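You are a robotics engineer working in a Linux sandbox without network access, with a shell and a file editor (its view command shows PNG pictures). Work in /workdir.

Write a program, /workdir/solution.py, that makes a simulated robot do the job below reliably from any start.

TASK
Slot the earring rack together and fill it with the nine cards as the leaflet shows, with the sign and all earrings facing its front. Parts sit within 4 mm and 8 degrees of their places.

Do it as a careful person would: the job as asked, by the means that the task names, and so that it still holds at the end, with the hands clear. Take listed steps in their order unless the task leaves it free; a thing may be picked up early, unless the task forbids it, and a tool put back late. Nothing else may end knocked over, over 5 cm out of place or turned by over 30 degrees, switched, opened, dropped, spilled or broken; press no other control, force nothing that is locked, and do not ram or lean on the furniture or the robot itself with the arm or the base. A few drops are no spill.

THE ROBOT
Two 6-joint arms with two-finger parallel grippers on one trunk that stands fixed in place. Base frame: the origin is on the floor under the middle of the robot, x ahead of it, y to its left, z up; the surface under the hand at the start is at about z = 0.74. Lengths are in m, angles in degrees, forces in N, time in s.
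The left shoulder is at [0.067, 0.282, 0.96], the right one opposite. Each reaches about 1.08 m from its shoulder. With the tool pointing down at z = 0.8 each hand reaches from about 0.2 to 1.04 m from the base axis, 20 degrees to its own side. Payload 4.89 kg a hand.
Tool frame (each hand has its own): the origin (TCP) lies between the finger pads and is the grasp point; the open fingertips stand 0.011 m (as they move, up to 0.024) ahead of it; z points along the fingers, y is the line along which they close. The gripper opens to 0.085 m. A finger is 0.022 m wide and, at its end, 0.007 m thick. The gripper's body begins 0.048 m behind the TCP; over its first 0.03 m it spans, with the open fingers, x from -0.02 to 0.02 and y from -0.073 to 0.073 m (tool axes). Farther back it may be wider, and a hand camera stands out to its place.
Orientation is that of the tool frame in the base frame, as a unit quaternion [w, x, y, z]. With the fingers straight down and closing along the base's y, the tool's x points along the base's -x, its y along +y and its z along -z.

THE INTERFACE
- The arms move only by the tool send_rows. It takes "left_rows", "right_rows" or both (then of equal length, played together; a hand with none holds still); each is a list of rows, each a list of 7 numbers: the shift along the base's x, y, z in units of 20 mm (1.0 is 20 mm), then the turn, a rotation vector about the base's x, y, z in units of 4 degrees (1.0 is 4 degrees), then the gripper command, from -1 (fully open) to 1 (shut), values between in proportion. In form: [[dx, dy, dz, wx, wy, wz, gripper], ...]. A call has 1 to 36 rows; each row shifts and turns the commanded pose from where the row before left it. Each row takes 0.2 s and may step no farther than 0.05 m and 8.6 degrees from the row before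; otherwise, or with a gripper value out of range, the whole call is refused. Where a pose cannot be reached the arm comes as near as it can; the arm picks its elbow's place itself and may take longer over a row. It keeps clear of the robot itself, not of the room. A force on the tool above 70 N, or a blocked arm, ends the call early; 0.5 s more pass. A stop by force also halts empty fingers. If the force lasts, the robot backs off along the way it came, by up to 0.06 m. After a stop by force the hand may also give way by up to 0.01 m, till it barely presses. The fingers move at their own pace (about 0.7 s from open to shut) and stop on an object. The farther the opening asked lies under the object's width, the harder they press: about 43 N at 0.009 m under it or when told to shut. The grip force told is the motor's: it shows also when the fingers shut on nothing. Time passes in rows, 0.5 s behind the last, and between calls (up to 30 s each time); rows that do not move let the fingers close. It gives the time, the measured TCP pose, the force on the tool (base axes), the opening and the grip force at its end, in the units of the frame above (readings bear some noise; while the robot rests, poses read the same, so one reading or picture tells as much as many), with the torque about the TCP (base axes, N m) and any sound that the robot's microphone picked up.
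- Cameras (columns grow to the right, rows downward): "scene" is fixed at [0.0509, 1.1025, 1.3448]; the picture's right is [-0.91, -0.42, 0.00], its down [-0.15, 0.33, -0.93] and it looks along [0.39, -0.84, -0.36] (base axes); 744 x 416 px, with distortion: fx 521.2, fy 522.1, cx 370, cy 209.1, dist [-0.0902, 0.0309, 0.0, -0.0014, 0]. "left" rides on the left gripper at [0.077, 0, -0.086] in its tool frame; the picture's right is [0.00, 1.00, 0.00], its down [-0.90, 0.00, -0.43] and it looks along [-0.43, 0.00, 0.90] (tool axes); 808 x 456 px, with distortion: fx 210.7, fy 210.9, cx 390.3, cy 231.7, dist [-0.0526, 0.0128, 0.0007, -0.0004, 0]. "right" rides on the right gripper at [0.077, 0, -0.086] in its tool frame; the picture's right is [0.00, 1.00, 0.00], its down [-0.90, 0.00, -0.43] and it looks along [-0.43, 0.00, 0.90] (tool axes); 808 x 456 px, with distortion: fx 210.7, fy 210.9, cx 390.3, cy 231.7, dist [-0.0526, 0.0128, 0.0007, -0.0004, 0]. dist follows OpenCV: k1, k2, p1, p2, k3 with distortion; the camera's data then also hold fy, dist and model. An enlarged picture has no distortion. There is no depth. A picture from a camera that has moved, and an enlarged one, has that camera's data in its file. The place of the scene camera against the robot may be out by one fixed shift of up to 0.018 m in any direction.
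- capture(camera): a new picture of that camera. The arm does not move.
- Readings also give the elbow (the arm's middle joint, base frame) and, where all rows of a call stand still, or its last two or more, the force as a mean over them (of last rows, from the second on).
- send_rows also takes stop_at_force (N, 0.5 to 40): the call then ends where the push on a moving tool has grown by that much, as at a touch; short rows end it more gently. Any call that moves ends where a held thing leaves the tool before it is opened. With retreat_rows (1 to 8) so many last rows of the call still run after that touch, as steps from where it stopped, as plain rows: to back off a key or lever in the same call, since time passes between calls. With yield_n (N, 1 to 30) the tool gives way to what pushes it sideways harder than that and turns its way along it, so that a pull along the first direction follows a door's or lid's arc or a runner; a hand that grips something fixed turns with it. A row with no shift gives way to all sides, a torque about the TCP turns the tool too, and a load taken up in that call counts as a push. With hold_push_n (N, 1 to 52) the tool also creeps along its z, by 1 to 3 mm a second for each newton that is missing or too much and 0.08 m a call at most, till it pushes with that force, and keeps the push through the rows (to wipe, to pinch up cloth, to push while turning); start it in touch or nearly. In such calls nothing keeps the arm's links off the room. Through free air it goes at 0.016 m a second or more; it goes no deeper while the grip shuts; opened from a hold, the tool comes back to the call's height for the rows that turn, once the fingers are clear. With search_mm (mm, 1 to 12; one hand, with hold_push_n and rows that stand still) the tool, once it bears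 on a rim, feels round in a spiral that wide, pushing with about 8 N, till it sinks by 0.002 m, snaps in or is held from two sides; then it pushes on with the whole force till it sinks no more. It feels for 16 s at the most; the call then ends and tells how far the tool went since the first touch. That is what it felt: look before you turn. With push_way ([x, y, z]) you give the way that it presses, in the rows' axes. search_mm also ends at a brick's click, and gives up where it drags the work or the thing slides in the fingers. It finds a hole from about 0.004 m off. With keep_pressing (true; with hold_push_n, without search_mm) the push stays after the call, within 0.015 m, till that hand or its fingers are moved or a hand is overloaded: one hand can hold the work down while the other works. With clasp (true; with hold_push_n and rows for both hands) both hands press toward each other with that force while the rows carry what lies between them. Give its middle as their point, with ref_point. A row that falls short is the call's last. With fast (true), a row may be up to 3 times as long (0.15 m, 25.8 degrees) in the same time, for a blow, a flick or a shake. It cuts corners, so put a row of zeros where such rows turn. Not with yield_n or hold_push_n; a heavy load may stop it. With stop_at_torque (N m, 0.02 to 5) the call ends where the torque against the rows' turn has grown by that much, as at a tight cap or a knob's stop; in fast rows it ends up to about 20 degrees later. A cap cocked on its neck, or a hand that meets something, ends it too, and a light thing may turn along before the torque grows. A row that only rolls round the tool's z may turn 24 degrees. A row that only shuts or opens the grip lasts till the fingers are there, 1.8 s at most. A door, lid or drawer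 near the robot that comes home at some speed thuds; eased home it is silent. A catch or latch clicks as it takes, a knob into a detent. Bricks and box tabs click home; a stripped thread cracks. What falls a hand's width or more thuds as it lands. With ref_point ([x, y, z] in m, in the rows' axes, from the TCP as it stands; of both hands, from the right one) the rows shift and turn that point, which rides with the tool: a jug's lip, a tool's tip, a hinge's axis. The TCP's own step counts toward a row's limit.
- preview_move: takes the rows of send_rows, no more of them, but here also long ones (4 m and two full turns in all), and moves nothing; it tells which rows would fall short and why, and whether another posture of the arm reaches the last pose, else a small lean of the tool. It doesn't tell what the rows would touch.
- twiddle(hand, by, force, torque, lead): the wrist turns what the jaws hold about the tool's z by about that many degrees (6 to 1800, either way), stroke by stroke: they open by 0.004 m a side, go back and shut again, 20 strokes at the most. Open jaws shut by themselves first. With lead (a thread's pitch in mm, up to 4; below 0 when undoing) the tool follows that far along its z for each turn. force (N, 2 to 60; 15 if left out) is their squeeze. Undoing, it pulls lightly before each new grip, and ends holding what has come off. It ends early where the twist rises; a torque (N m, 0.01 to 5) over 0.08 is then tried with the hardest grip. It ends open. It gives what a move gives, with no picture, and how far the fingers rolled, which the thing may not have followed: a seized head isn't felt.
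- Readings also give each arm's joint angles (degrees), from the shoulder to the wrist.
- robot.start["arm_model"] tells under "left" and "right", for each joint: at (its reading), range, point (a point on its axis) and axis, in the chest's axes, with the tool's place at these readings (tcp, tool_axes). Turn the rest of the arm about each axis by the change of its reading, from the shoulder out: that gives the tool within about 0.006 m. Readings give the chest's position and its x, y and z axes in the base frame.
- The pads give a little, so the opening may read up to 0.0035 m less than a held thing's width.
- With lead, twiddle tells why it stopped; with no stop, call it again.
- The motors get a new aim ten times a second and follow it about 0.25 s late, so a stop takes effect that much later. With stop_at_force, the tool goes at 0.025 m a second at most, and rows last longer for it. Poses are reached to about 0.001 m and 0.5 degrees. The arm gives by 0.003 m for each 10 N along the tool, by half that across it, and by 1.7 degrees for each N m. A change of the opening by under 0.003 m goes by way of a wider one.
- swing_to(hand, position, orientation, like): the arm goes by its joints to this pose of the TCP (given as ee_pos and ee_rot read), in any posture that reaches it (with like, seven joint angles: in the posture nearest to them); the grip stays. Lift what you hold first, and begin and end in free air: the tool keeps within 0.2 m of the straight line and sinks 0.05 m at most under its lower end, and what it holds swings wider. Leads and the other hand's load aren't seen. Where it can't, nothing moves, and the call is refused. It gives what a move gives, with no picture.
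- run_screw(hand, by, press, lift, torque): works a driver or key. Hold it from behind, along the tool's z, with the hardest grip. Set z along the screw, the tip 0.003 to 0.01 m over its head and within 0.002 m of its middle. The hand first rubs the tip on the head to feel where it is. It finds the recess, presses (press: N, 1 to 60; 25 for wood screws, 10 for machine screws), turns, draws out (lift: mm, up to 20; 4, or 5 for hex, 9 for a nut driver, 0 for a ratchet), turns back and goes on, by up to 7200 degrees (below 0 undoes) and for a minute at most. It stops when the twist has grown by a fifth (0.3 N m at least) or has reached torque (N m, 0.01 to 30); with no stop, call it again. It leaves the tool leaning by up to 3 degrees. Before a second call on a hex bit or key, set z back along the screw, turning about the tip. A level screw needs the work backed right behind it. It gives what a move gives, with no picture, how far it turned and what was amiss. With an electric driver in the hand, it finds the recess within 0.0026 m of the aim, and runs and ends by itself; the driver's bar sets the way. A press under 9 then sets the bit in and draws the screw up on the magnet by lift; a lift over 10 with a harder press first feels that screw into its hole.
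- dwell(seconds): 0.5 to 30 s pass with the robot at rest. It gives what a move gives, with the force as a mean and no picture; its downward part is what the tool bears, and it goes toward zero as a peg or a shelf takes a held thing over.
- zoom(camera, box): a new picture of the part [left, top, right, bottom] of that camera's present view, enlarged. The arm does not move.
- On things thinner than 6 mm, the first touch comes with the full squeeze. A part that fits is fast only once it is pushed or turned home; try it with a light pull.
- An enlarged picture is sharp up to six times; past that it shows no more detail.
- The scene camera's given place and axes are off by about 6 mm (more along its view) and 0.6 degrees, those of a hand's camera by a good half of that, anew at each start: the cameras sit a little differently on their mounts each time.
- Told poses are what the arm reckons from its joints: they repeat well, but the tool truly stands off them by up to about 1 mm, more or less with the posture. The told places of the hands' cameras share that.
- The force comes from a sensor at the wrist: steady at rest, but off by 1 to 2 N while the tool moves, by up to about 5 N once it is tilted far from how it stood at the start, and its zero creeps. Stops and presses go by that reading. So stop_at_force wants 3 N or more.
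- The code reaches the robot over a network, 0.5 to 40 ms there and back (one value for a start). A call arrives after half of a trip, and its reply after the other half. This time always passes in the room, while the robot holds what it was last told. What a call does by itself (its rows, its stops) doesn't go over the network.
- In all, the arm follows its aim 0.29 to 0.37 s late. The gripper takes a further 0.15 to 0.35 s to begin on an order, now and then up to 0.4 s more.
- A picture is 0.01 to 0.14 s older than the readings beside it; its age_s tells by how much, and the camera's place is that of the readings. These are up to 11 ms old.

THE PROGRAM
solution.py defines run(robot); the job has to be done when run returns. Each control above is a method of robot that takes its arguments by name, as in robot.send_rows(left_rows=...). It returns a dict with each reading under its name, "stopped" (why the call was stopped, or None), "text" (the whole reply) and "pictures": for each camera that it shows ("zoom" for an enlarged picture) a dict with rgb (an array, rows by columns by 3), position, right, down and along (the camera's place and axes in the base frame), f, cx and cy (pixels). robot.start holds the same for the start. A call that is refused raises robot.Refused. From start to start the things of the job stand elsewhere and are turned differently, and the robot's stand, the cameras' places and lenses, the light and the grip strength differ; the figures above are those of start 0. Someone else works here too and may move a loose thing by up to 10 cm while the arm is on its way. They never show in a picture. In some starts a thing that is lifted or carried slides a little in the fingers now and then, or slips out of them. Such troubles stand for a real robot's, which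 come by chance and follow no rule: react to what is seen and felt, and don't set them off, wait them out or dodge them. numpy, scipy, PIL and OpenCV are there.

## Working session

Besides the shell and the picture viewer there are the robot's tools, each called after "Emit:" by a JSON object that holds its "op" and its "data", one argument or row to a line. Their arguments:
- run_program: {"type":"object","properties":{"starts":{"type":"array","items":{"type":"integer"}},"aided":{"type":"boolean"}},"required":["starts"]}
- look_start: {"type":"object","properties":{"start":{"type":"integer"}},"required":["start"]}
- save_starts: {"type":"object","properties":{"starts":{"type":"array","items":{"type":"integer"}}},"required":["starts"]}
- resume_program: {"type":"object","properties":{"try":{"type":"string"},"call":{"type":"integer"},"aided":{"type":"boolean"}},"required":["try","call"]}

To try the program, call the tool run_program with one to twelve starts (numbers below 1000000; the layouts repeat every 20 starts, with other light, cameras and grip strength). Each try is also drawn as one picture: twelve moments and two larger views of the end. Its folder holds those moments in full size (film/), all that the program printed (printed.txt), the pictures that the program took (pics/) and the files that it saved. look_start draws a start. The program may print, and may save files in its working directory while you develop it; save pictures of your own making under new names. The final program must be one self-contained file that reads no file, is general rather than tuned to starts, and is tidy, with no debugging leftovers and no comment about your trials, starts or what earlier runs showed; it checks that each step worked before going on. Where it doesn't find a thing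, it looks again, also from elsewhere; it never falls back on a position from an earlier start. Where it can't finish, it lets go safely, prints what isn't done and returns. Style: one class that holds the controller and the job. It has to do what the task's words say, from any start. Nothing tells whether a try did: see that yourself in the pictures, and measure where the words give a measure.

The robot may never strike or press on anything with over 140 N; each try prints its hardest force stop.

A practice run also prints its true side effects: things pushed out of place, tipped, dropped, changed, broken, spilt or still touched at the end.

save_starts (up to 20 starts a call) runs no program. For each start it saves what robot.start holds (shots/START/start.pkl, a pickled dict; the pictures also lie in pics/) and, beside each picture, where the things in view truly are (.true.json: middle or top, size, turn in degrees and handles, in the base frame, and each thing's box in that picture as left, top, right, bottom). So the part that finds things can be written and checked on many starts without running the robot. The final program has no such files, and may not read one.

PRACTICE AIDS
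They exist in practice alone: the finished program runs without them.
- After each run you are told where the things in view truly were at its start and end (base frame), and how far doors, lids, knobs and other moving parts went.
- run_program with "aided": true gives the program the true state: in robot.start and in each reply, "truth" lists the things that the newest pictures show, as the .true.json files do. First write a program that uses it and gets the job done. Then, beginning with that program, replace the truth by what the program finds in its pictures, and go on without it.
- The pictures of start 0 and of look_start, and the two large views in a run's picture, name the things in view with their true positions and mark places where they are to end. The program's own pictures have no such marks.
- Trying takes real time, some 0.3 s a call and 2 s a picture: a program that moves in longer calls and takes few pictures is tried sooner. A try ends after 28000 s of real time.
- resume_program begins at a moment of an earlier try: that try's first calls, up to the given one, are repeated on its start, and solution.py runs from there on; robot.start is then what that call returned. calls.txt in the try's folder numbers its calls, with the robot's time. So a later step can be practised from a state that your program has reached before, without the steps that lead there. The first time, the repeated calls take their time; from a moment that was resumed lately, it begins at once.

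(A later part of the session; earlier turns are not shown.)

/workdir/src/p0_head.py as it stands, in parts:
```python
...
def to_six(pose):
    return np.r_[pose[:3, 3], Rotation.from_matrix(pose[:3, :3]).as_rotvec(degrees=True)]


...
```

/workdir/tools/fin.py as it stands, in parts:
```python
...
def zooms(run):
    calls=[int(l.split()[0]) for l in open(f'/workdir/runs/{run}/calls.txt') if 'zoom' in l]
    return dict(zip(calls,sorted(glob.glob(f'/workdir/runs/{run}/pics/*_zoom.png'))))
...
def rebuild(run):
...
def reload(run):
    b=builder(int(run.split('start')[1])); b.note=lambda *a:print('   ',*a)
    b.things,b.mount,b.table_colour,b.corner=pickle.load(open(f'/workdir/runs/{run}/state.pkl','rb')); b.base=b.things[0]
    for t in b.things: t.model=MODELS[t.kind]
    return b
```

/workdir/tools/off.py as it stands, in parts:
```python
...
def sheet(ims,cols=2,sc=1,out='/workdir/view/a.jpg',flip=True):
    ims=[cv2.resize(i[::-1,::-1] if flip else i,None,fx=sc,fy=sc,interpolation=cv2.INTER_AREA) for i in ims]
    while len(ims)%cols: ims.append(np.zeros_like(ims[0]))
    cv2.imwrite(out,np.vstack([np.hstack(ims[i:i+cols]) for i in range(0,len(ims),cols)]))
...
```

```bash
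cd /workdir && sed -n 1600,1910p solution.py
```

```text
            part.sure = False
            self.go(other, goal @ shift(z=-STAND_OFF), speed=20)
            raise Setback("the %s hand did not get hold of the %s" % (other, part.name))
        self.set_jaws(hand, width + RELEASE)
        self.go(hand, self.aim[hand] @ shift(z=-STAND_OFF), speed=20)

    # ------------------------------------------------------------------ putting a part into its seat

    def post_watch(self, hand):
        """Brings the idle hand to where its camera sees the site's front or back; tells whether it got there."""
        target, side = carry(self.site.pose, [0, 0, 110]), SIDE[hand]
        scenery = joined([(self.scenery(), shift()), (self.keep_out(OTHER[hand]), shift())])
        posts = []
        for bearing, distance in itertools.product(range(65, 156, 10), (400, 470, 540)):
            pose = self.looking(target, side * bearing + 180, 30, distance)
            slant = max(0.8 - abs(np.sin(np.radians(side * bearing - heading(self.site.pose)))), 0)
            if self.reaches(hand, pose) and self.room(hand, [pose], self.outline(hand), scenery) > 22:
                there = np.allclose(pose, self.aim[hand], atol=0.03, rtol=0.02)
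                posts.append((10 * slant + abs(bearing - 120) / 45 + abs(distance - 470) / 100 - 2 * there, there, pose))
        return any(there or self.pass_by(hand, pose) for _, there, pose in sorted(posts, key=lambda post: post[0])[:3])

    def second_view(self, hand, points):
        """The idle hand's picture of these points, put on the footing on which the site's pose is known."""
        view = self.picture(hand, points, 14)
        fit = self.fit([view], self.group_model(self.site), self.site.pose, (1.5, 1.5, 1.5, 0.05, 0.05, 0.05),
                       (3, 3, 0, 0, 0, 0), self.loads(view))
        if fit.match > 0.4:
            view.told = self.site.pose @ inv(fit.pose) @ view.told
        return view

    def look_at_load(self, hand, seat, watched):
        """Measures the site, and how the part sits in the fingers; tells how far it has slid there, if it is seen."""
        part, tool = self.load[hand], self.tool(hand)
        points = np.r_[carry(self.site.pose @ seat, corners(part.model)), carry(tool @ part.held, corners(part.model))]
        views = [self.picture(hand, points, 14)]
        if not self.refit(views, self.site, (2, 2, 0.7, 0.1, 0.1, 0.6), (3, 3, 0, 0, 0, 0)):
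            raise Setback("the %s was not where it had been" % self.site.name)
        if watched:
            views.append(self.second_view(OTHER[hand], points))
        fit = self.fit_warily(views, part.model, tool @ part.held, (3, 0.5, 5, 0.4, 4, 0.4),
                              (None, (4, 0, 8, 0, 7, 0), (9, 0, 20, 0, 12, 0)), self.obstacles(), tool @ shift(z=14),
                              extent(part.model)[:2].max())
        if fit.match <= 0.5:
            return None
        part.held = inv(tool) @ fit.pose
        return np.abs(fit.moved).max()

    def offset(self, hand, seat):
        """The held part's pose against its seat."""
        return to_six(inv(self.site.pose @ seat) @ self.tool(hand) @ self.load[hand].held)

    def above(self, part, seat, height, aside=(0, 0)):
        """The pose of the hand that has its part this high over the mouth of a seat."""
        return self.site.pose @ seat @ shift(*aside, KINDS[part.kind].depth + height) @ inv(part.held)

    def sight(self, hand, seat, watched):
        """Looks at the held part just over its seat till it keeps still; tells whether it can be put in as it is held."""
        part = self.load[hand]
        for _ in range(3):
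            self.move(hand, self.corrected(hand, self.above(part, seat, 12)), speed=10, stop_at_force=5)
            slide = self.look_at_load(hand, seat, watched)
            if slide is None:
                continue
            if slide < 3:
                break
            if slide > 10 and not self.fits_seat(hand, part, inv(part.held), part.grasp.width, seat):
                return False
        return slide is not None

    def insert(self, hand, seat, watched):
        """Lines the held part up by sight and feels it into its seat, a little aside if need be; tells whether it is in."""
        part = self.load[hand]
        half = min(np.abs(corners(part.model)[:, :2]).max(), PANEL_XS[1])
        for aside in ((0, 0), (0, 0), (1, 0.5), (-1, -0.5), (-1, 0.5), (1, -0.5)):
            if not self.sight(hand, seat, watched):
                break
            for height in (3.5, 2.5, 2, 2):
                self.move(hand, self.corrected(hand, self.above(part, seat, height, aside)), speed=8, stop_at_force=6)
                error = self.offset(hand, seat) - [*aside, 0, 0, 0, 0]
                if np.hypot(*error[:2]) + half * np.radians(abs(error[5])) < 0.9 or self.now["stopped"]:
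                    break
            for force, radius, pace in ((6, 0, 1.4), (11, 0.8, 0.6), (11, 0.8, 0.6)):
                rest = self.offset(hand, seat)[2]
                if rest > 1.8:
                    steps = np.arange(1, (rest + 3.5) / pace + 1)
                    self.play(hand, [shift(radius * np.cos(k), radius * np.sin(k), -pace * k) @ self.aim[hand] for k in steps],
                              stop_at_force=force)
            if abs(self.offset(hand, seat)[2]) > 1.8:
                self.look_at_load(hand, seat, watched)
            if abs(self.offset(hand, seat)[2]) < 1.8:
                return True
        return False

    def place(self, hand, part, seat):
        """Carries the held part to its seat, puts it in, lets it go and checks that it sits."""
        self.travel(hand, self.above(part, seat, HOVER))
        watched = self.post_watch(OTHER[hand])
        view = self.picture(hand, carry(self.site.pose, corners(self.site.model)))
        if not self.refit([view], self.site, (3, 3, 0.7, 0.1, 0.1, 1.5), (5, 5, 0, 0, 0, 2)):
            self.find_again(hand, self.site)
            raise Setback("the %s was not where it had been" % self.site.name)
        if not self.insert(hand, seat, watched):
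            rise = (self.above(part, seat, HOVER) - self.aim[hand])[2, 3]
            self.go(hand, shift(z=rise) @ self.aim[hand], speed=12)
            self.failed.append((hand, part.grasp))
            part.sure = False
            raise Setback("the %s did not go in" % part.name)
        self.take_seat(part, seat)
        self.let_go(hand, part.pose)
        points = carry(part.pose, corners(part.model))
        view = self.second_view(OTHER[hand], points) if watched else self.picture(hand, points)
        if not (self.sits(part, [view]) or self.sits(part, self.views_round(points.mean(axis=0), 120))):
            part.host, part.astray = None, True
            raise Setback("the %s does not seem to sit in its place" % part.name)

    def take_seat(self, part, seat):
        """Enters a part as sitting in this seat."""
        part.host, part.pose = self.site, self.site.pose @ seat @ (SAG if part.kind == "card" else shift())

    def sits(self, part, views):
        """Whether these pictures show a part, and in its seat about as well as anywhere else."""
        screens = self.obstacles(part)
        fit = self.fit_warily(views, part.model, part.pose, (1, 1, 3, 2, 2, 0.5), (None, (0, 0, 14, 6, 6, 0)),
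                              screens, part.pose @ shift(*middle(part.model)))
        seated = (self.fit(views, part.model, part.pose @ turn(x=lean), (1, 0.5, 0.3, 1, 0.5, 0.5), None, screens)
                  for lean in (-2, 1))
        return fit.match > 0.45 and (np.all(np.abs(fit.moved) < TOLERANCE)
                                     or any(other.match > fit.match - 0.07 for other in seated))

    # ------------------------------------------------------------------ the job

    def free_seats(self, site, seats):
        taken = [inv(site.pose) @ part.pose for part in self.group(site)[1:]]
        return [seat for seat in seats if all(np.linalg.norm((seat - pose)[:3, 3]) > 11 for pose in taken)]

    def steps_left(self):
        """The leaflet's steps that are still open: the part's name and the free seats."""
        return [(name, free) for name, seats in LEAFLET_STEPS if (free := self.free_seats(self.base, seats))]

    def fallen(self, parts):
        """Those of these parts that have been handled and stand in nothing."""
        return [part for part in parts if part.host is None and part.origin is not None]

    def fetch(self, parts, seats):
        """Gets one of these parts into a hand, or at least nearer to that."""
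        parts = [part for part in parts if part.astray][:1] or self.fallen(parts) or parts
        part = parts[0]
        if part.astray:
            self.locate(part, seats)
            pivot = shift(*middle(part.model))
            for seat in seats:
                if part.sure and np.all(np.abs(to_six(inv(self.site.pose @ seat @ pivot) @ part.pose @ pivot)) < TOLERANCE):
                    return self.take_seat(part, seat)
        if not any(self.fits_seat(hand, part, grasp.pose, grasp.width, seat)
                   for hand, grasp, seat in itertools.product(SIDE, KINDS[part.kind].grasps, seats)):
            raise Setback("no hand has room to put a %s in" % part.name)
        choice = self.plan(parts, seats) or self.plan_pinch(part)
        tipping = not choice and part.kind == "card" and part.pose[2, 1] > 0.9999 and self.plan_tipping(part)
        if choice:
            self.pick(*choice)
        elif tipping:
            self.tip_up(part, tipping)
        elif part.host is None:
            self.nudge(part)
            self.locate(part, seats)
            raise Setback("the %s lies where no hand gets hold of it" % part.name)
        else:
            raise Setback("no hand can take a %s" % part.name)

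    def advance(self, parts, seats):
        """Takes the next step towards bringing one of these parts into one of these seats."""
        hand = next((hand for hand in SIDE if self.load[hand] is not None), None)
        if hand is None:
            return self.fetch(parts, seats)
        part = self.load[hand]
        if not part.sure:
            return self.examine(hand)
        grip = inv(part.held)
        for seat in sorted(seats, key=lambda seat: self.strain(hand, shift(z=HOVER) @ self.site.pose @ seat @ grip)):
            if (self.distrust(hand, part.grasp) < 25
                    and self.can_deliver(hand, part, grip, part.grasp.width, seat, self.aim[hand])):
                return self.place(hand, part, seat)
        return self.hand_over(hand, seats)

    def fill(self, parts, site, seats):
        """Brings one of these parts into one of these seats of a site, and gives up when the same thing keeps going wrong."""
        self.site, self.failed, setbacks = site, [], []
        for _ in range(40):
            try:
                self.advance(parts, seats)
            except Setback as setback:
                setbacks.append(str(setback))
                if setbacks.count(setbacks[-1]) > (1 if isinstance(setback, Loss) else 5):
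                    raise
            if len(self.free_seats(site, seats)) < len(seats):
                return
        raise Setback("no %s could be brought into its place" % parts[0].name)

    def movable(self, part):
        """Whether a hand can lift this part out: a card from its slot, or a rail without cards from the panels."""
        cards = [card for card in self.group(self.base) if card.kind == "card"]
        empty = part.kind == "rail" and all(abs((inv(part.pose) @ card.pose)[1, 3]) > 5 for card in cards)
        return (empty or part.kind == "card") and any(
            self.can_take(hand, part, grasp) for hand, grasp in itertools.product(SIDE, KINDS[part.kind].grasps))

    def clear_away(self, card):
        """Moves the nearest movable card or rail away from a fallen card; tells whether there is one."""
        holder, (name, due) = card.origin[0], self.steps_left()[0]

        def distance(pose):
            return np.linalg.norm((pose[:3, 3] - carry(card.pose, middle(CARD)))[:2])

        host = min((self.base, holder), key=lambda thing: distance(thing.pose))
        near = sorted((part for part in self.group(host) if distance(part.pose) < 160), key=lambda part: distance(part.pose))
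        for part in filter(self.movable, near):
            self.site = self.base
            if part.kind == "rail" and (choice := self.plan([part], [inv(host.pose) @ part.pose])):
                self.pick(*choice)
                self.set_down(choice[0])
                return True
            refuges = [(self.base, due)] * (host is holder and part.name == name) + [(holder, self.free_seats(holder, TRAY_SEATS))]
            for site, seats in refuges if part.kind == "card" else ():
                self.site, seats = site, [seat for seat in seats if distance(site.pose @ seat) > distance(part.pose) + 15]
                if self.plan([part], seats):
                    self.fill([part], site, seats)
                    return True
        return False

    def dig_out(self, card):
        """Clears away what stands round a fallen card, piece by piece, till the card can be put back into its holder."""
        holder, attempts = card.origin[0], 0
        for _ in range(16):
            if attempts > 2 or any(self.load.values()):
                break
            with contextlib.suppress(Setback):
                if self.clear_away(card):
                    card.astray = True
                    self.locate(card, [], anywhere=False)
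                    if not self.plan_pinch(card):
                        continue
                attempts += 1
                return self.fill([card], holder, self.free_seats(holder, TRAY_SEATS))
        raise Setback("the %s could not be got out from where it fell" % card.name)

    def take_steps(self):
        """Takes the open steps in the leaflet's order, and frees a fallen card that holds them up."""
        rescues = 0
        while steps := self.steps_left():
            name, seats = steps[0]
            parts = [part for part in self.things if part.name == name and part.host is not self.base]
            try:
                self.fill(parts, self.base, seats)
            except Setback:
                cards, rescues = [part for part in self.fallen(parts) if part.kind == "card"], rescues + 1
                if not cards or rescues > 3:
                    raise
                self.dig_out(cards[0])

    def inspect(self):
        """Looks the rack over, in which a loose rail or panel shows in what it carries; tells whether all sits well."""
        views = self.views_round(carry(self.base.pose, [0, 0, 100]), 140)
        loose = [part for part in self.things if part.kind in ("card", "sign") and not self.sits(part, views)]
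        for part in loose:
            part.host, part.astray = None, True
        return not loose

    def assemble(self):
        """Takes the leaflet's steps in their order, and makes good what the last look shows to be amiss."""
        for hand in SIDE:
            self.go(hand, shift(z=max(1080 - self.aim[hand][2, 3], 0)) @ self.aim[hand])
        for hand in SIDE:
            self.go(hand, self.parking(hand))
        self.take_stock()
        for _ in range(3):
            self.take_steps()
            if self.inspect():
                return
        raise Setback("not all parts sit as they should")

    def set_down(self, hand):
        """Lowers what a hand holds onto free table, and lets it go."""
        part, places = self.load[hand], grid(range(360, 761, 40), range(-320, 321, 40), [TABLE + 20])
        poses = [self.aim[hand], *(pointing(0, 0, 0, yaw) for yaw in (0, 90, -90))]
        for pose, place in itertools.product(poses, places[np.argsort(-self.openness(part, places))[:60]]):
            foot = np.r_[carry(pose @ part.held, middle(part.model))[:2], carry(pose, corners(self.outline(hand)))[:, 2].min()]
            goal = shift(*(place - foot)) @ pose
            if self.room(hand, [goal], self.outline(hand), self.scenery()) > 10 and self.make_way(hand, goal):
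                self.move(hand, shift(z=-25) @ goal, speed=5, stop_at_force=4)
                return self.let_go(hand, self.tool(hand) @ part.held)
        raise Setback("there is no room to set the %s down" % part.name)

    def run(self):
        """Does the job, says how it went, and ends with both hands empty and clear."""
        try:
            self.assemble()
            print("The rack is put together and holds all nine cards.")
        except Exception as trouble:
            missing = dict(self.steps_left() if self.base else LEAFLET_STEPS)
            print("Not finished: %s. Not in place: %s." % (trouble, ", ".join(missing)))
        for hand in SIDE:
            try:
                self.aim[hand] = self.tool(hand)
                if self.load[hand] is not None:
                    self.set_down(hand)
                self.park(hand)
            except Exception as trouble:
                print("The %s hand is not clear: %s." % (hand, trouble))


def run(robot):
    RackBuilder(robot).run()
```

```bash
cd /workdir && cat runs/038_start601/printed.txt; tail -25 runs/038_start601/calls.txt | cut -c1-220; echo; cat runs/038_start607/printed.txt; tail -62 runs/038_start607/calls.txt | cut -c1-200
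```

```text
Not finished: cannot unpack non-iterable NoneType object. Not in place: rail, black card, white card, brown card, sign.
107 269.8 s send_rows
108 269.8 s zoom
109 275.2 s send_rows
110 275.2 s zoom
111 278.4 s send_rows
112 280.4 s send_rows
113 282.9 s send_rows
114 291.4 s send_rows
115 293.2 s send_rows
116 293.3 s zoom
117 295.4 s send_rows
118 295.4 s zoom
119 295.6 s zoom
120 297.4 s send_rows
121 299.9 s send_rows
122 301.1 s send_rows
123 302.5 s send_rows
124 302.6 s zoom
125 314.5 s send_rows
126 315.9 s send_rows
127 318.7 s send_rows
128 323.5 s send_rows
129 325.1 s send_rows
130 329.4 s send_rows
131 334.5 s send_rows

Not finished: the panel was not made out in the fingers. Not in place: panel, rail, black card, white card, brown card, sign.
57 161.3 s zoom
58 163.4 s send_rows
59 163.4 s zoom
60 163.5 s zoom
61 165.8 s send_rows
62 167.1 s send_rows
63 168.7 s send_rows
64 174.0 s send_rows
65 175.7 s send_rows
66 177.4 s send_rows
67 177.4 s zoom
68 185.0 s send_rows
69 185.0 s zoom
70 189.4 s send_rows
71 190.7 s send_rows
72 193.4 s send_rows
73 198.1 s send_rows
74 198.2 s zoom
75 199.7 s send_rows
76 199.7 s zoom
77 199.9 s zoom
78 202.2 s send_rows
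79 202.2 s zoom
80 202.3 s zoom
81 204.7 s send_rows
82 204.7 s zoom
83 204.8 s zoom
84 207.1 s send_rows
85 215.6 s send_rows
86 218.5 s send_rows
87 226.4 s send_rows
88 228.1 s send_rows
89 228.1 s zoom
90 228.2 s zoom
91 234.1 s send_rows
92 242.1 s send_rows
93 246.0 s send_rows
94 246.0 s zoom
95 246.1 s zoom
96 250.8 s send_rows
97 253.7 s send_rows
98 253.7 s zoom
99 253.8 s zoom
100 258.0 s send_rows
101 263.2 s send_rows
102 263.2 s zoom
103 263.2 s zoom
104 267.8 s send_rows
105 271.8 s send_rows
106 271.8 s zoom
107 271.9 s zoom
108 276.0 s send_rows
109 280.6 s send_rows
110 280.6 s zoom
111 280.6 s zoom
112 288.7 s send_rows
113 292.1 s send_rows
114 293.7 s send_rows
115 295.5 s send_rows
116 297.1 s send_rows
117 298.2 s send_rows
118 303.1 s send_rows
```

View /workdir/runs/038_start607/film.png

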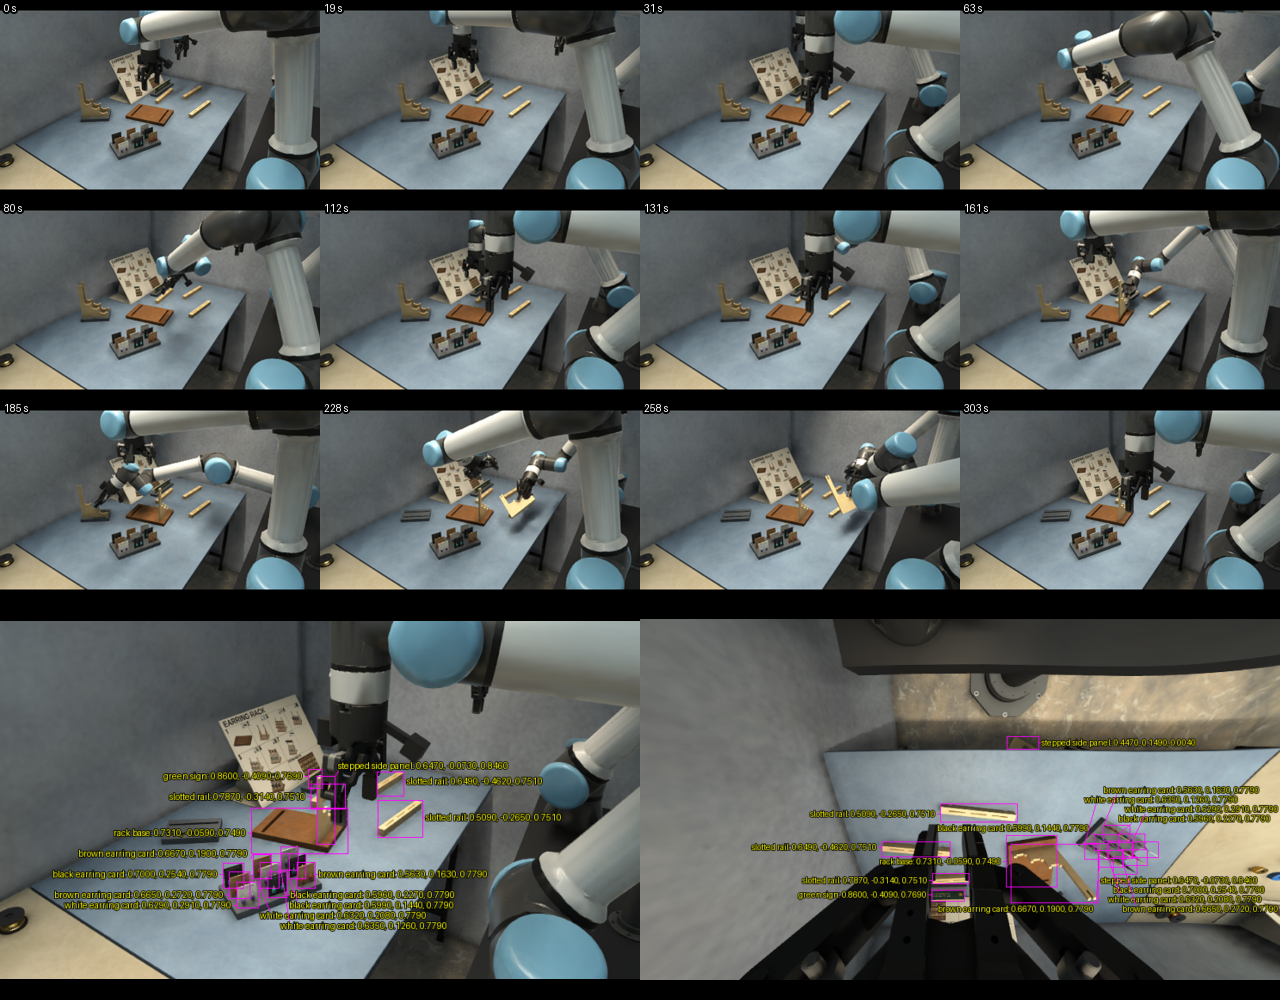

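```bash
cd /workdir && cat tools/fin.py; cat tools/off.py; ls runs/038_start607 runs/038_start607/pics | head -120 | tr '\n' ' '; cat src/dbg.py | head -80
```

```text
# offline access to runs of the final build (no logs)
exec(open('/workdir/tools/off.py').read())
def zooms(run):
    calls=[int(l.split()[0]) for l in open(f'/workdir/runs/{run}/calls.txt') if 'zoom' in l]
    return dict(zip(calls,sorted(glob.glob(f'/workdir/runs/{run}/pics/*_zoom.png'))))
def pic(run,call):
    f=zooms(run)[call]; p=json.load(open(f[:-4]+'.json')); p['rgb']=cv2.imread(f)[:,:,::-1].copy(); return p
def view(b,run,call,hand,opening=17):
    p=pic(run,call); v=b.prepared(hand,p,{hand:(b.camera_pose(p)@inv(CAMERA),opening),OTHER[hand]:(b.parking(OTHER[hand]),40)}); v.id=call; return v
def rebuild(run):
    n=int(run.split('start')[1]); b=builder(n); b.note=lambda *a:print('   ',*a); Z=list(zooms(run))
    views=[view(b,run,c,'left' if k<3 else 'right',85) for k,c in enumerate(Z[:6])]
    for hand in SIDE: b.note_table([v for v in views if v.hand==hand])
    missing={}
    for kind,(count,height,part,places) in STOCK.items():
        missing[kind]=[b.add(kind,shift(z=TABLE+height)) for _ in range(count)]
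        for place in places: b.add(part,shift(z=TABLE+height)@shift(*place),missing[kind][0])
    for kind,things in missing.items():
        poses=b.search(views,things[0],(700,-30),520,range(0,360 if kind in ('panel holder','leaflet') else 180,3),len(things))
        for t,p in zip(things,poses): b.shift_group(t,p)
    ahead = b.wall(views, [grid([x], range(0, 400, 10), [TABLE]) for x in range(930, 1300, 5)])[0]
    right = b.wall(views, [grid(range(350, 720, 10), [y], [TABLE]) for y in range(-545, -850, -5)])[1]
    b.corner=corner_shape(ahead,right); b.base=b.things[0]
    for hand,cs in (('left',Z[6:12]),('right',Z[12:18])):
        vs=[view(b,run,c,hand,85) for c in cs]
        print(hand,[b.solve_mount(hand,vs,s) for s in ((18,18,14,0,0,0),(9,9,9,0,0,0),None)],to_six(b.mount[hand]))
    b.base.pose=b.front_first(vs,b.base.pose); print(to_six(b.base.pose))
    pickle.dump((b.things,b.mount,b.table_colour,b.corner),open(f'/workdir/runs/{run}/state.pkl','wb'))
def reload(run):
    b=builder(int(run.split('start')[1])); b.note=lambda *a:print('   ',*a)
    b.things,b.mount,b.table_colour,b.corner=pickle.load(open(f'/workdir/runs/{run}/state.pkl','rb')); b.base=b.things[0]
    for t in b.things: t.model=MODELS[t.kind]
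    return b
import glob,pickle,json,sys,re,time
import numpy as np, cv2
src=''.join(open(f).read() for f in sorted(glob.glob('/workdir/src/p*.py')))
exec(compile(src,'core','exec'))
np.set_printoptions(precision=2,suppress=True,linewidth=170)
from types import SimpleNamespace as NS
def builder(start=0):
    s=pickle.load(open(f'/workdir/shots/{start%20}/start.pkl','rb'))
    return RackBuilder(NS(start=s))
def load(b,run,i,mount=False):
    d=pickle.load(open(f'/workdir/runs/{run}/v{i:03d}.pkl','rb'))
    hand,pic,opening,m=d[:4]
    pic['rgb']=cv2.imdecode(pic['rgb'],1)
    if mount: b.mount.update(m)
    if not isinstance(opening,dict): opening={hand:(b.camera_pose(pic)@inv(CAMERA),opening)}
    v=b.prepared(hand,pic,opening); v.id=i; v.state=d[4] if len(d)>4 else None
    return v
def truth(i,name):
    T={}
    for c in ('scene','left','right'):
        for t in json.load(open(f'/workdir/shots/{i%20}/pics/000_{c}.true.json'))['things']:
            T[(t['name'],tuple(t['centre']))]=t
    out=[]
    for t in T.values():
        if name in t['name']:
            z=746 if 'base' in name else t['foot_top_z'][0]*1000
            out.append(shift(t['centre'][0]*1000,t['centre'][1]*1000,z)@turn(z=t['yaw']))
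    return out
def draw(b,v,items,im=None,screens=(),step=2.0):
    im=v.rgb[:,:,::-1].copy() if im is None else im
    for k,(model,pose) in enumerate(items):
        ends=carry(pose,model.edges[:,:2]); eye=b.eye(v)[:3,3]
        facing=np.einsum("ikj,ij->ik", model.edges[:, 2:] @ pose[:3, :3].T, unit(eye - ends.mean(axis=1)))
        P=np.concatenate([np.linspace(a,c,max(3,int(np.linalg.norm(a-c)/step))) for a,c in ends[facing.max(1)>0.02]])
        P=P[b.in_sight(v,P,[*items,*screens])]
        for u in b.project(v,P)[0]:
            cv2.circle(im,(int(u[0]*16),int(u[1]*16)),10,[(0,0,255),(0,255,0),(255,0,255),(0,255,255)][k%4],-1,cv2.LINE_AA,4)
    return im
def sheet(ims,cols=2,sc=1,out='/workdir/view/a.jpg',flip=True):
    ims=[cv2.resize(i[::-1,::-1] if flip else i,None,fx=sc,fy=sc,interpolation=cv2.INTER_AREA) for i in ims]
    while len(ims)%cols: ims.append(np.zeros_like(ims[0]))
    cv2.imwrite(out,np.vstack([np.hstack(ims[i:i+cols]) for i in range(0,len(ims),cols)]))
def fits(run):
    F=pickle.load(open(f'/workdir/runs/{run}/fits.pkl','rb'))
    return [NS(who=w,ids=i,model=NS(**m),before=p,after=q,screens=[(NS(**a),c) for a,c in s],spread=sp,search=se,frame=fr) for w,i,m,p,q,s,sp,se,fr in F]
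def overlay(b,run,i,F,step=2.0,raw=False):
    v=load(b,run,i,True); im=v.rgb[:,:,::-1].copy()
    if not raw:
        for k,f in enumerate([f for f in F if i in f.ids and len(f.ids)<3]):
            if f.who=='second_view':
                if f.after is not None: v.told=f.before@inv(f.after)@v.told
                continue
            ends=carry(f.after,f.model.edges[:,:2]); eye=b.eye(v)[:3,3]
            facing=np.einsum("ikj,ij->ik", f.model.edges[:, 2:] @ f.after[:3, :3].T, unit(eye - ends.mean(axis=1)))
            P=np.concatenate([np.linspace(a,c,max(3,int(np.linalg.norm(a-c)/step))) for a,c in ends[facing.max(1)>0.02]])
            P=P[b.in_sight(v,P,[(f.model,f.after),*f.screens])]
            for u in b.project(v,P)[0]:
                cv2.circle(im,(int(u[0]*16),int(u[1]*16)),10,[(0,0,255),(0,255,0),(255,0,255),(0,255,255)][k%4],-1,cv2.LINE_AA,4)
    return im
def restore(run,i=None):
    b=builder(int(run.split('start')[1]))
    i=i or len(glob.glob(f'/workdir/runs/{run}/v*.pkl'))
    v=load(b,run,i,True); st=v.state
    b.things=[NS(**t,model=MODELS[t['kind']]) for t in st['things']]
    for t in b.things: t.host=None if t.host is None else b.things[t.host]
    for t in b.things:
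        if not hasattr(t,'sure'):
            t.sure=True; t.astray=False; t.grasp=None
            if t.origin: t.origin=(t if t.origin[0] is None else next(u for u in b.things if u.kind==t.origin[0].kind),t.origin[1]); t.origin=(t.origin[0],inv(t.origin[0].pose)@t.origin[1])
        else:
            if t.origin: t.origin=(b.things[t.origin[0]],t.origin[1])
            t.grasp=t.grasp and NS(**t.grasp)
    for t in b.things: t.trail=list(getattr(t,'trail',[]))
    if 'walls' in st: b.corner=corner_shape(*st['walls'])
    b.note=lambda *a:print('   ',*a)
    b.load={h:None if k is None else b.things[k] for h,k in st['load'].items()}
    b.base=b.site=b.things[0]; b.table_colour=st['table']; b.aim=dict(v.tools)
    return b,v
def fake(b):
    def play(hand,poses,**o):
        for p in poses:
            d=to_six(inv(b.aim[hand])@p); assert np.linalg.norm(d[:3])<=50 and np.linalg.norm(d[3:])<=8.6,d
            b.aim[hand]=p
        b.now=dict(b.now,stopped=None); return True
    b.play=play; b.tool=lambda h:b.aim[h]; b.aim={h:b.parking(h) for h in SIDE}
    b.opening=lambda h:max(b.jaws[h],1.4); b.holds=lambda h,g,l:True
    b.picture=lambda *a:None; b.refit=lambda *a,**k:True
    b.fit_warily=lambda v,m,pose,*a:NS(pose=pose,match=1.0,moved=np.zeros(6)); b.best_turn=lambda v,p,pose,f,t:NS(pose=pose,match=1.0); b.facing=lambda *a:1
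    b.second_view=lambda *a:None
    def place(hand,part,seat): print('    PLACE',hand,part.name,b.site.name,seat[:3,3]); b.take_seat(part,seat); b.load[hand]=None
    b.place=place
    def locate(part,seats,anywhere=True): part.astray=False; part.sure=False
    b.locate=locate
runs/038_start607: calls.txt film film.png pics printed.txt solution.py  runs/038_start607/pics: 000_left.json 000_left.png 000_right.json 000_right.png 000_scene.json 000_scene.png 008_zoom.json 008_zoom.png 010_zoom.json 010_zoom.png 013_zoom.json 013_zoom.png 017_zoom.json 017_zoom.png 020_zoom.json 020_zoom.png 022_zoom.json 022_zoom.png 027_zoom.json 027_zoom.png 030_zoom.json 030_zoom.png 032_zoom.json 032_zoom.png 036_zoom.json 036_zoom.png 039_zoom.json 039_zoom.png 041_zoom.json 041_zoom.png 045_zoom.json 045_zoom.png 048_zoom.json 048_zoom.png 050_zoom.json 050_zoom.png 054_zoom.json 054_zoom.png 056_zoom.json 056_zoom.png 059_zoom.json 059_zoom.png 062_zoom.json 062_zoom.png 064_zoom.json 064_zoom.png 067_zoom.json 067_zoom.png 075_zoom.json 075_zoom.png 077_zoom.json 077_zoom.png 078_zoom.json 078_zoom.png 086_zoom.json 086_zoom.png 089_zoom.json 089_zoom.png 095_zoom.json 095_zoom.png 097_zoom.json 097_zoom.png 098_zoom.json 098_zoom.png 100_zoom.json 100_zoom.png 101_zoom.json 101_zoom.png 103_zoom.json 103_zoom.png 104_zoom.json 104_zoom.png 112_zoom.json 112_zoom.png 113_zoom.json 113_zoom.png 118_zoom.json 118_zoom.png 119_zoom.json 119_zoom.png 122_zoom.json 122_zoom.png 123_zoom.json 123_zoom.png 127_zoom.json 127_zoom.png 128_zoom.json 128_zoom.png 132_zoom.json 132_zoom.png 133_zoom.json 133_zoom.png 136_zoom.json 136_zoom.png 137_zoom.json 137_zoom.png 

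import pickle as _pk, time as _tm, traceback as _tb, inspect as _in
np.set_printoptions(precision=2, suppress=True, linewidth=200)
class Dbg(RackBuilder):
    count = 0
    def __init__(self, robot):
        self.log = open('log.txt', 'w'); self.t0 = _tm.time(); self.calls = 0; self.depth = 0; self.fits = []
        super().__init__(robot)
    def note(self, *a):
        print(f'[{self.calls} t{self.now["time"]:.0f} r{_tm.time()-self.t0:.0f}]', *a, file=self.log, flush=True)
    def prepared(self, hand, picture, opening):
        view = super().prepared(hand, picture, opening)
        self.count += 1; self.calls += 1
        view.id = self.count
        pic = dict(picture); pic['rgb'] = cv2.imencode('.jpg', picture['rgb'], [1, 97, cv2.IMWRITE_JPEG_SAMPLING_FACTOR, cv2.IMWRITE_JPEG_SAMPLING_FACTOR_444])[1]
        _pk.dump((hand, pic, opening, dict(self.mount), self.state()), open(f'v{self.count:03d}.pkl', 'wb'))
        return view
    def state(self):
        ix = lambda t: next((i for i, o in enumerate(self.things) if o is t), None)
        return dict(things=[{**{k: v for k, v in vars(t).items() if k not in ('model', 'host', 'grasp')}, 'grasp': t.grasp and dict(vars(t.grasp)), 'host': ix(t.host), 'origin': t.origin and (ix(t.origin[0]), t.origin[1])} for t in self.things],
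                    load={h: ix(p) for h, p in self.load.items()}, table=self.table_colour, walls=(self.corner.centres[1, 0] - self.corner.halves[1, 0], self.corner.centres[2, 1] + self.corner.halves[2, 1]), truth=self.now.get('truth'))
    def fit(self, views, model, pose, spread, search=None, screens=(), frame=None):
        f = super().fit(views, model, pose, spread, search, screens, frame)
        who = _in.stack(0)[1].function
        self.note('  fit', who, 'v', [v.id for v in views][:3], f'm{f.match:.2f}', 'moved', f.moved)
        self.fits.append((who, [v.id for v in views], model, pose, f.pose, list(screens), spread, search, frame))
        return f
    def play(self, hand, poses, **options):
        self.calls += (len(poses) + 35) // 36; ok = None; had = any(p is not None for p in self.load.values())
        try:
            ok = super().play(hand, poses, **options)
        finally:
            n = self.now
            if not ok or options or had or len(poses) == 1:
                self.note('  play', hand[0], len(poses), options or '', 'err', to_six(inv(poses[-1]) @ self.tool(hand)), 'F', np.array(n[hand + '_ft_force']), 'T', np.array(n[hand + '_wrist_torque']), f'w{self.opening("left"):.1f}/{self.opening("right"):.1f}', n['stopped'] or '')
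            self.watch_truth()
            for line in n['text'].split('\n'):
                if any(k in line.lower() for k in ('sound', 'heard', 'thud', 'click', 'short', 'slid', 'slip')): self.note('  TEXT', line[:300])
        return ok
    known = None
    def watch_truth(self):
        T = self.now.get('truth')
        if not T: return
        if self.known is None: self.known = []
        for t in T:
            c = np.array(t['centre']) * 1000
            if not any(k in t['name'] for k in ('rack', 'panel', 'rail', 'card', 'sign')): continue
            held = [h for h, p in self.load.items() if p is not None and p.kind in t['name'] and np.linalg.norm(carry(self.tool(h) @ p.held, corners(p.model).max(0) * [0, 0, .5]) - c) < 15]
            if held:
                h = held[0]; p = self.load[h]
                self.note('    held', carry(inv(self.tool(h) @ p.held), c) - corners(p.model).max(0) * [0, 0, .5], t['tilt'])
                continue
            if not any(n == t['name'] and np.linalg.norm(c - k) < 4 for n, k in self.known):
                if self.things: self.note('  TRUTH', t['name'], c, t['yaw'], t['tilt'])
                self.known.append((t['name'], c))
    def calibrate(self, hand):
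        super().calibrate(hand); self.note('CAL', hand, to_six(self.mount[hand]), to_six(self.base.pose))
    def pick(self, hand, part, grasp):
        self.note('PICK', part.name, part.pose[:3, 3], hand, 'tip', (grasp.pose @ shift(z=24))[:3, 3], 'z', grasp.pose[:3, 2], 'w', grasp.width, 'world z', (part.pose @ grasp.pose)[:3, 2])
        super().pick(hand, part, grasp)
    def tip_up(self, card, t):
        self.note('TIP_UP', t.hand, t.side, card.pose[:3, 3]); super().tip_up(card, t)
    def take_seat(self, part, seat):
        self.note('SEATED', part.name, self.site.name, seat[:3, 3]); super().take_seat(part, seat)
    gapped = None
    def fill(self, parts, site, seats):
        if self.gapped is not None and sum(t.kind == 'card' for t in self.group(self.base)) > self.gapped: raise Exception('TEST DONE')
        if GAP and _tm.time() - self.t0 > 1800: raise Exception('TEST TIMEOUT')
        self.steps = 0; self.note('FILL', parts[0].name, site.name, len(seats))
        try: super().fill(parts, site, seats)
        except Setback as e:
            self.note('GAVE UP', parts[0].name, e); print('GAVE UP', parts[0].name, e, 'call', self.calls); raise
    unseen = None
    def locate(self, part, seats, anywhere=True):
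        if self.unseen is part and anywhere: raise Loss('the %s was not found again' % part.name)
        self.unseen = part; super().locate(part, seats, anywhere); self.unseen = None
    def set_down(self, hand):
        self.note('SET_DOWN', self.load[hand].name); super().set_down(hand)
    def place(self, hand, part, seat):
```

View /workdir/runs/038_start601/film.png

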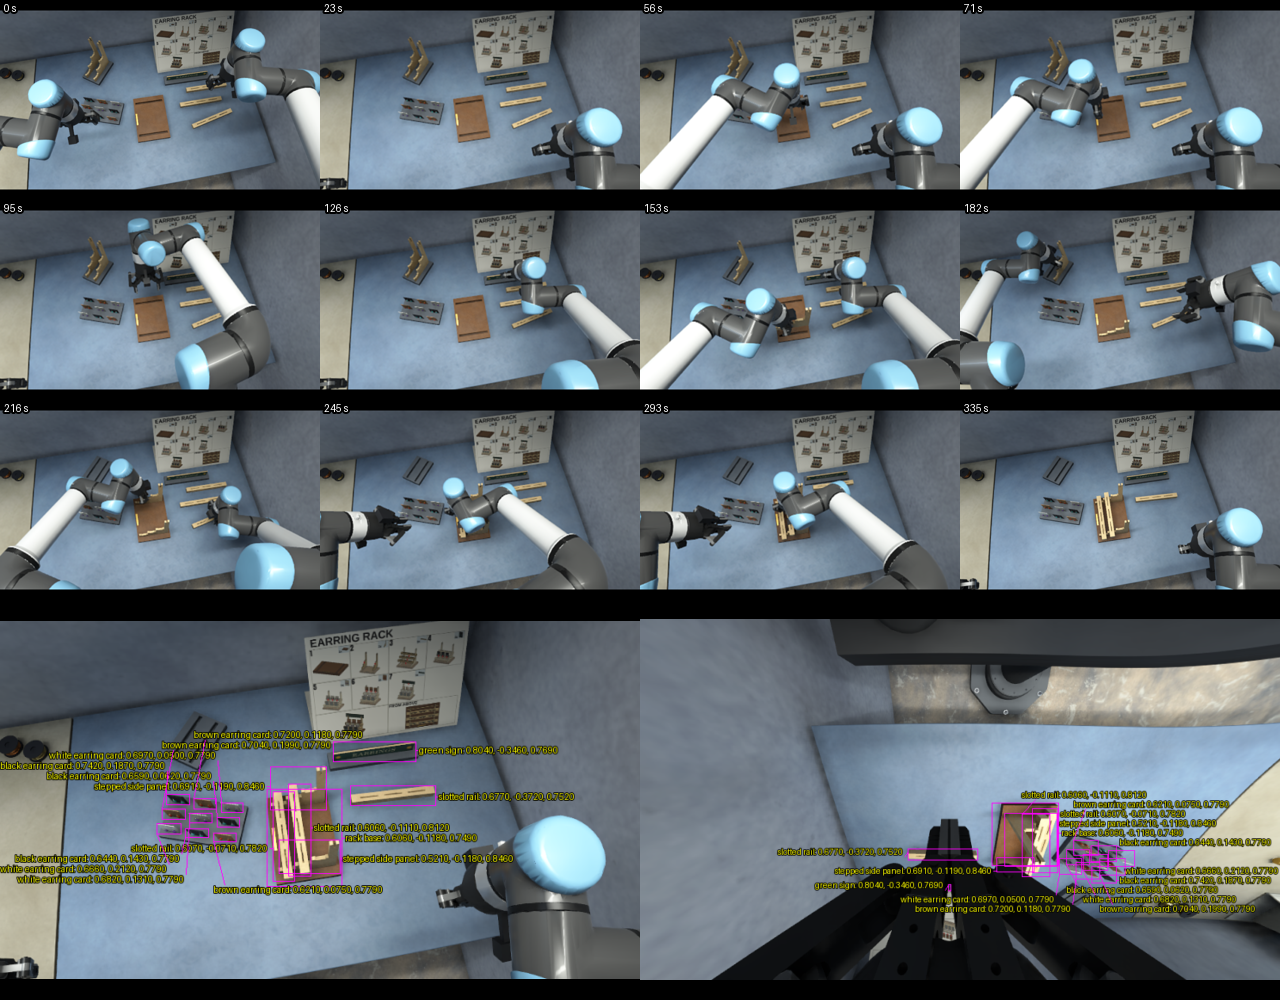

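```bash
cd /workdir && cat > /tmp/r1.py <<'E'
exec(open('/workdir/tools/fin.py').read())
run=sys.argv[1]
rebuild(run); b=reload(run)
print('walls',b.corner.centres[1,0]-b.corner.halves[1,0], b.corner.centres[2,1]+b.corner.halves[2,1])
for t in b.things:
    if t.host is None: print(t.kind,to_six(t.pose))
print(list(zooms(run)))
E
(python3 /tmp/r1.py 038_start601 > /tmp/o601 2>&1 &  python3 /tmp/r1.py 038_start607 > /tmp/o607 2>&1; wait); cat /tmp/o601 /tmp/o607; nproc
```

```text
left [6, 6, 6] [-2.98  1.14  1.45  0.05  0.19  0.21]
right [6, 6, 6] [ 0.09  2.43 11.5   0.05 -0.1  -0.03]
[ 605.3  -117.41  746.1     0.      0.    179.52]
walls 1090.0 -695.0
base [ 605.3  -117.41  746.1     0.      0.    179.52]
rail [ 543.78 -426.43  739.97   -0.     -0.    102.94]
rail [ 728.68 -445.43  740.02   -0.01    0.     90.23]
rail [ 645.01 -389.7   739.85   -0.      0.     90.36]
leaflet [ 869.2  -417.57  741.21    0.01   -0.01  -89.  ]
panel holder [ 934.85  136.5   745.47    0.01    0.02 -125.03]
sign holder [ 804.33 -349.73  745.93   -0.      0.     90.74]
card holder [682.49 130.62 746.08  -0.    -0.01  71.11]
[6, 8, 10, 13, 15, 17, 20, 22, 24, 27, 29, 31, 34, 36, 38, 40, 43, 45, 47, 49, 51, 58, 60, 61, 68, 70, 75, 77, 78, 84, 86, 95, 97, 98, 103, 106, 108, 110, 116, 118, 119, 124]
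left [6, 6, 6] [-0.18  2.93  6.57 -0.3   0.07  0.13]
right [6, 6, 6] [-0.32 -3.11 -4.17  0.09 -0.14  0.14]
[731.73 -59.66 746.07   0.     0.     9.94]
walls 1145.0 -685.0
base [731.73 -59.66 746.07   0.     0.     9.94]
rail [ 792.04 -317.14  739.79   -0.      0.     94.29]
rail [ 512.97 -270.82  740.27    0.     -0.     83.07]
rail [ 654.83 -461.2   739.58    0.      0.     83.81]
leaflet [ 909.31 -324.77  741.1     0.02    0.01  -88.  ]
panel holder [980.92 113.24 745.99   0.    -0.   -52.77]
sign holder [ 863.09 -412.07  746.08    0.     -0.     93.63]
card holder [634.46 200.77 745.68  -0.    -0.01  63.25]
[6, 8, 10, 13, 15, 17, 20, 22, 24, 27, 29, 31, 34, 36, 38, 41, 43, 45, 47, 49, 51, 57, 59, 60, 67, 69, 74, 76, 77, 79, 80, 82, 83, 89, 90, 94, 95, 98, 99, 102, 103, 106, 107, 110, 111]
2
```

```bash
cd /workdir && cat > /tmp/s1.py <<'E'
exec(open('/workdir/tools/fin.py').read())
run='038_start607'; Z=zooms(run)
ims=[cv2.imread(Z[c]) for c in (67,69,74,76,77,79,80,82,83,89,90,94,95,98,99,102)]
sheet(ims,4,0.5,flip=False)
E
python3 /tmp/s1.py
```

```text
(no output)
```

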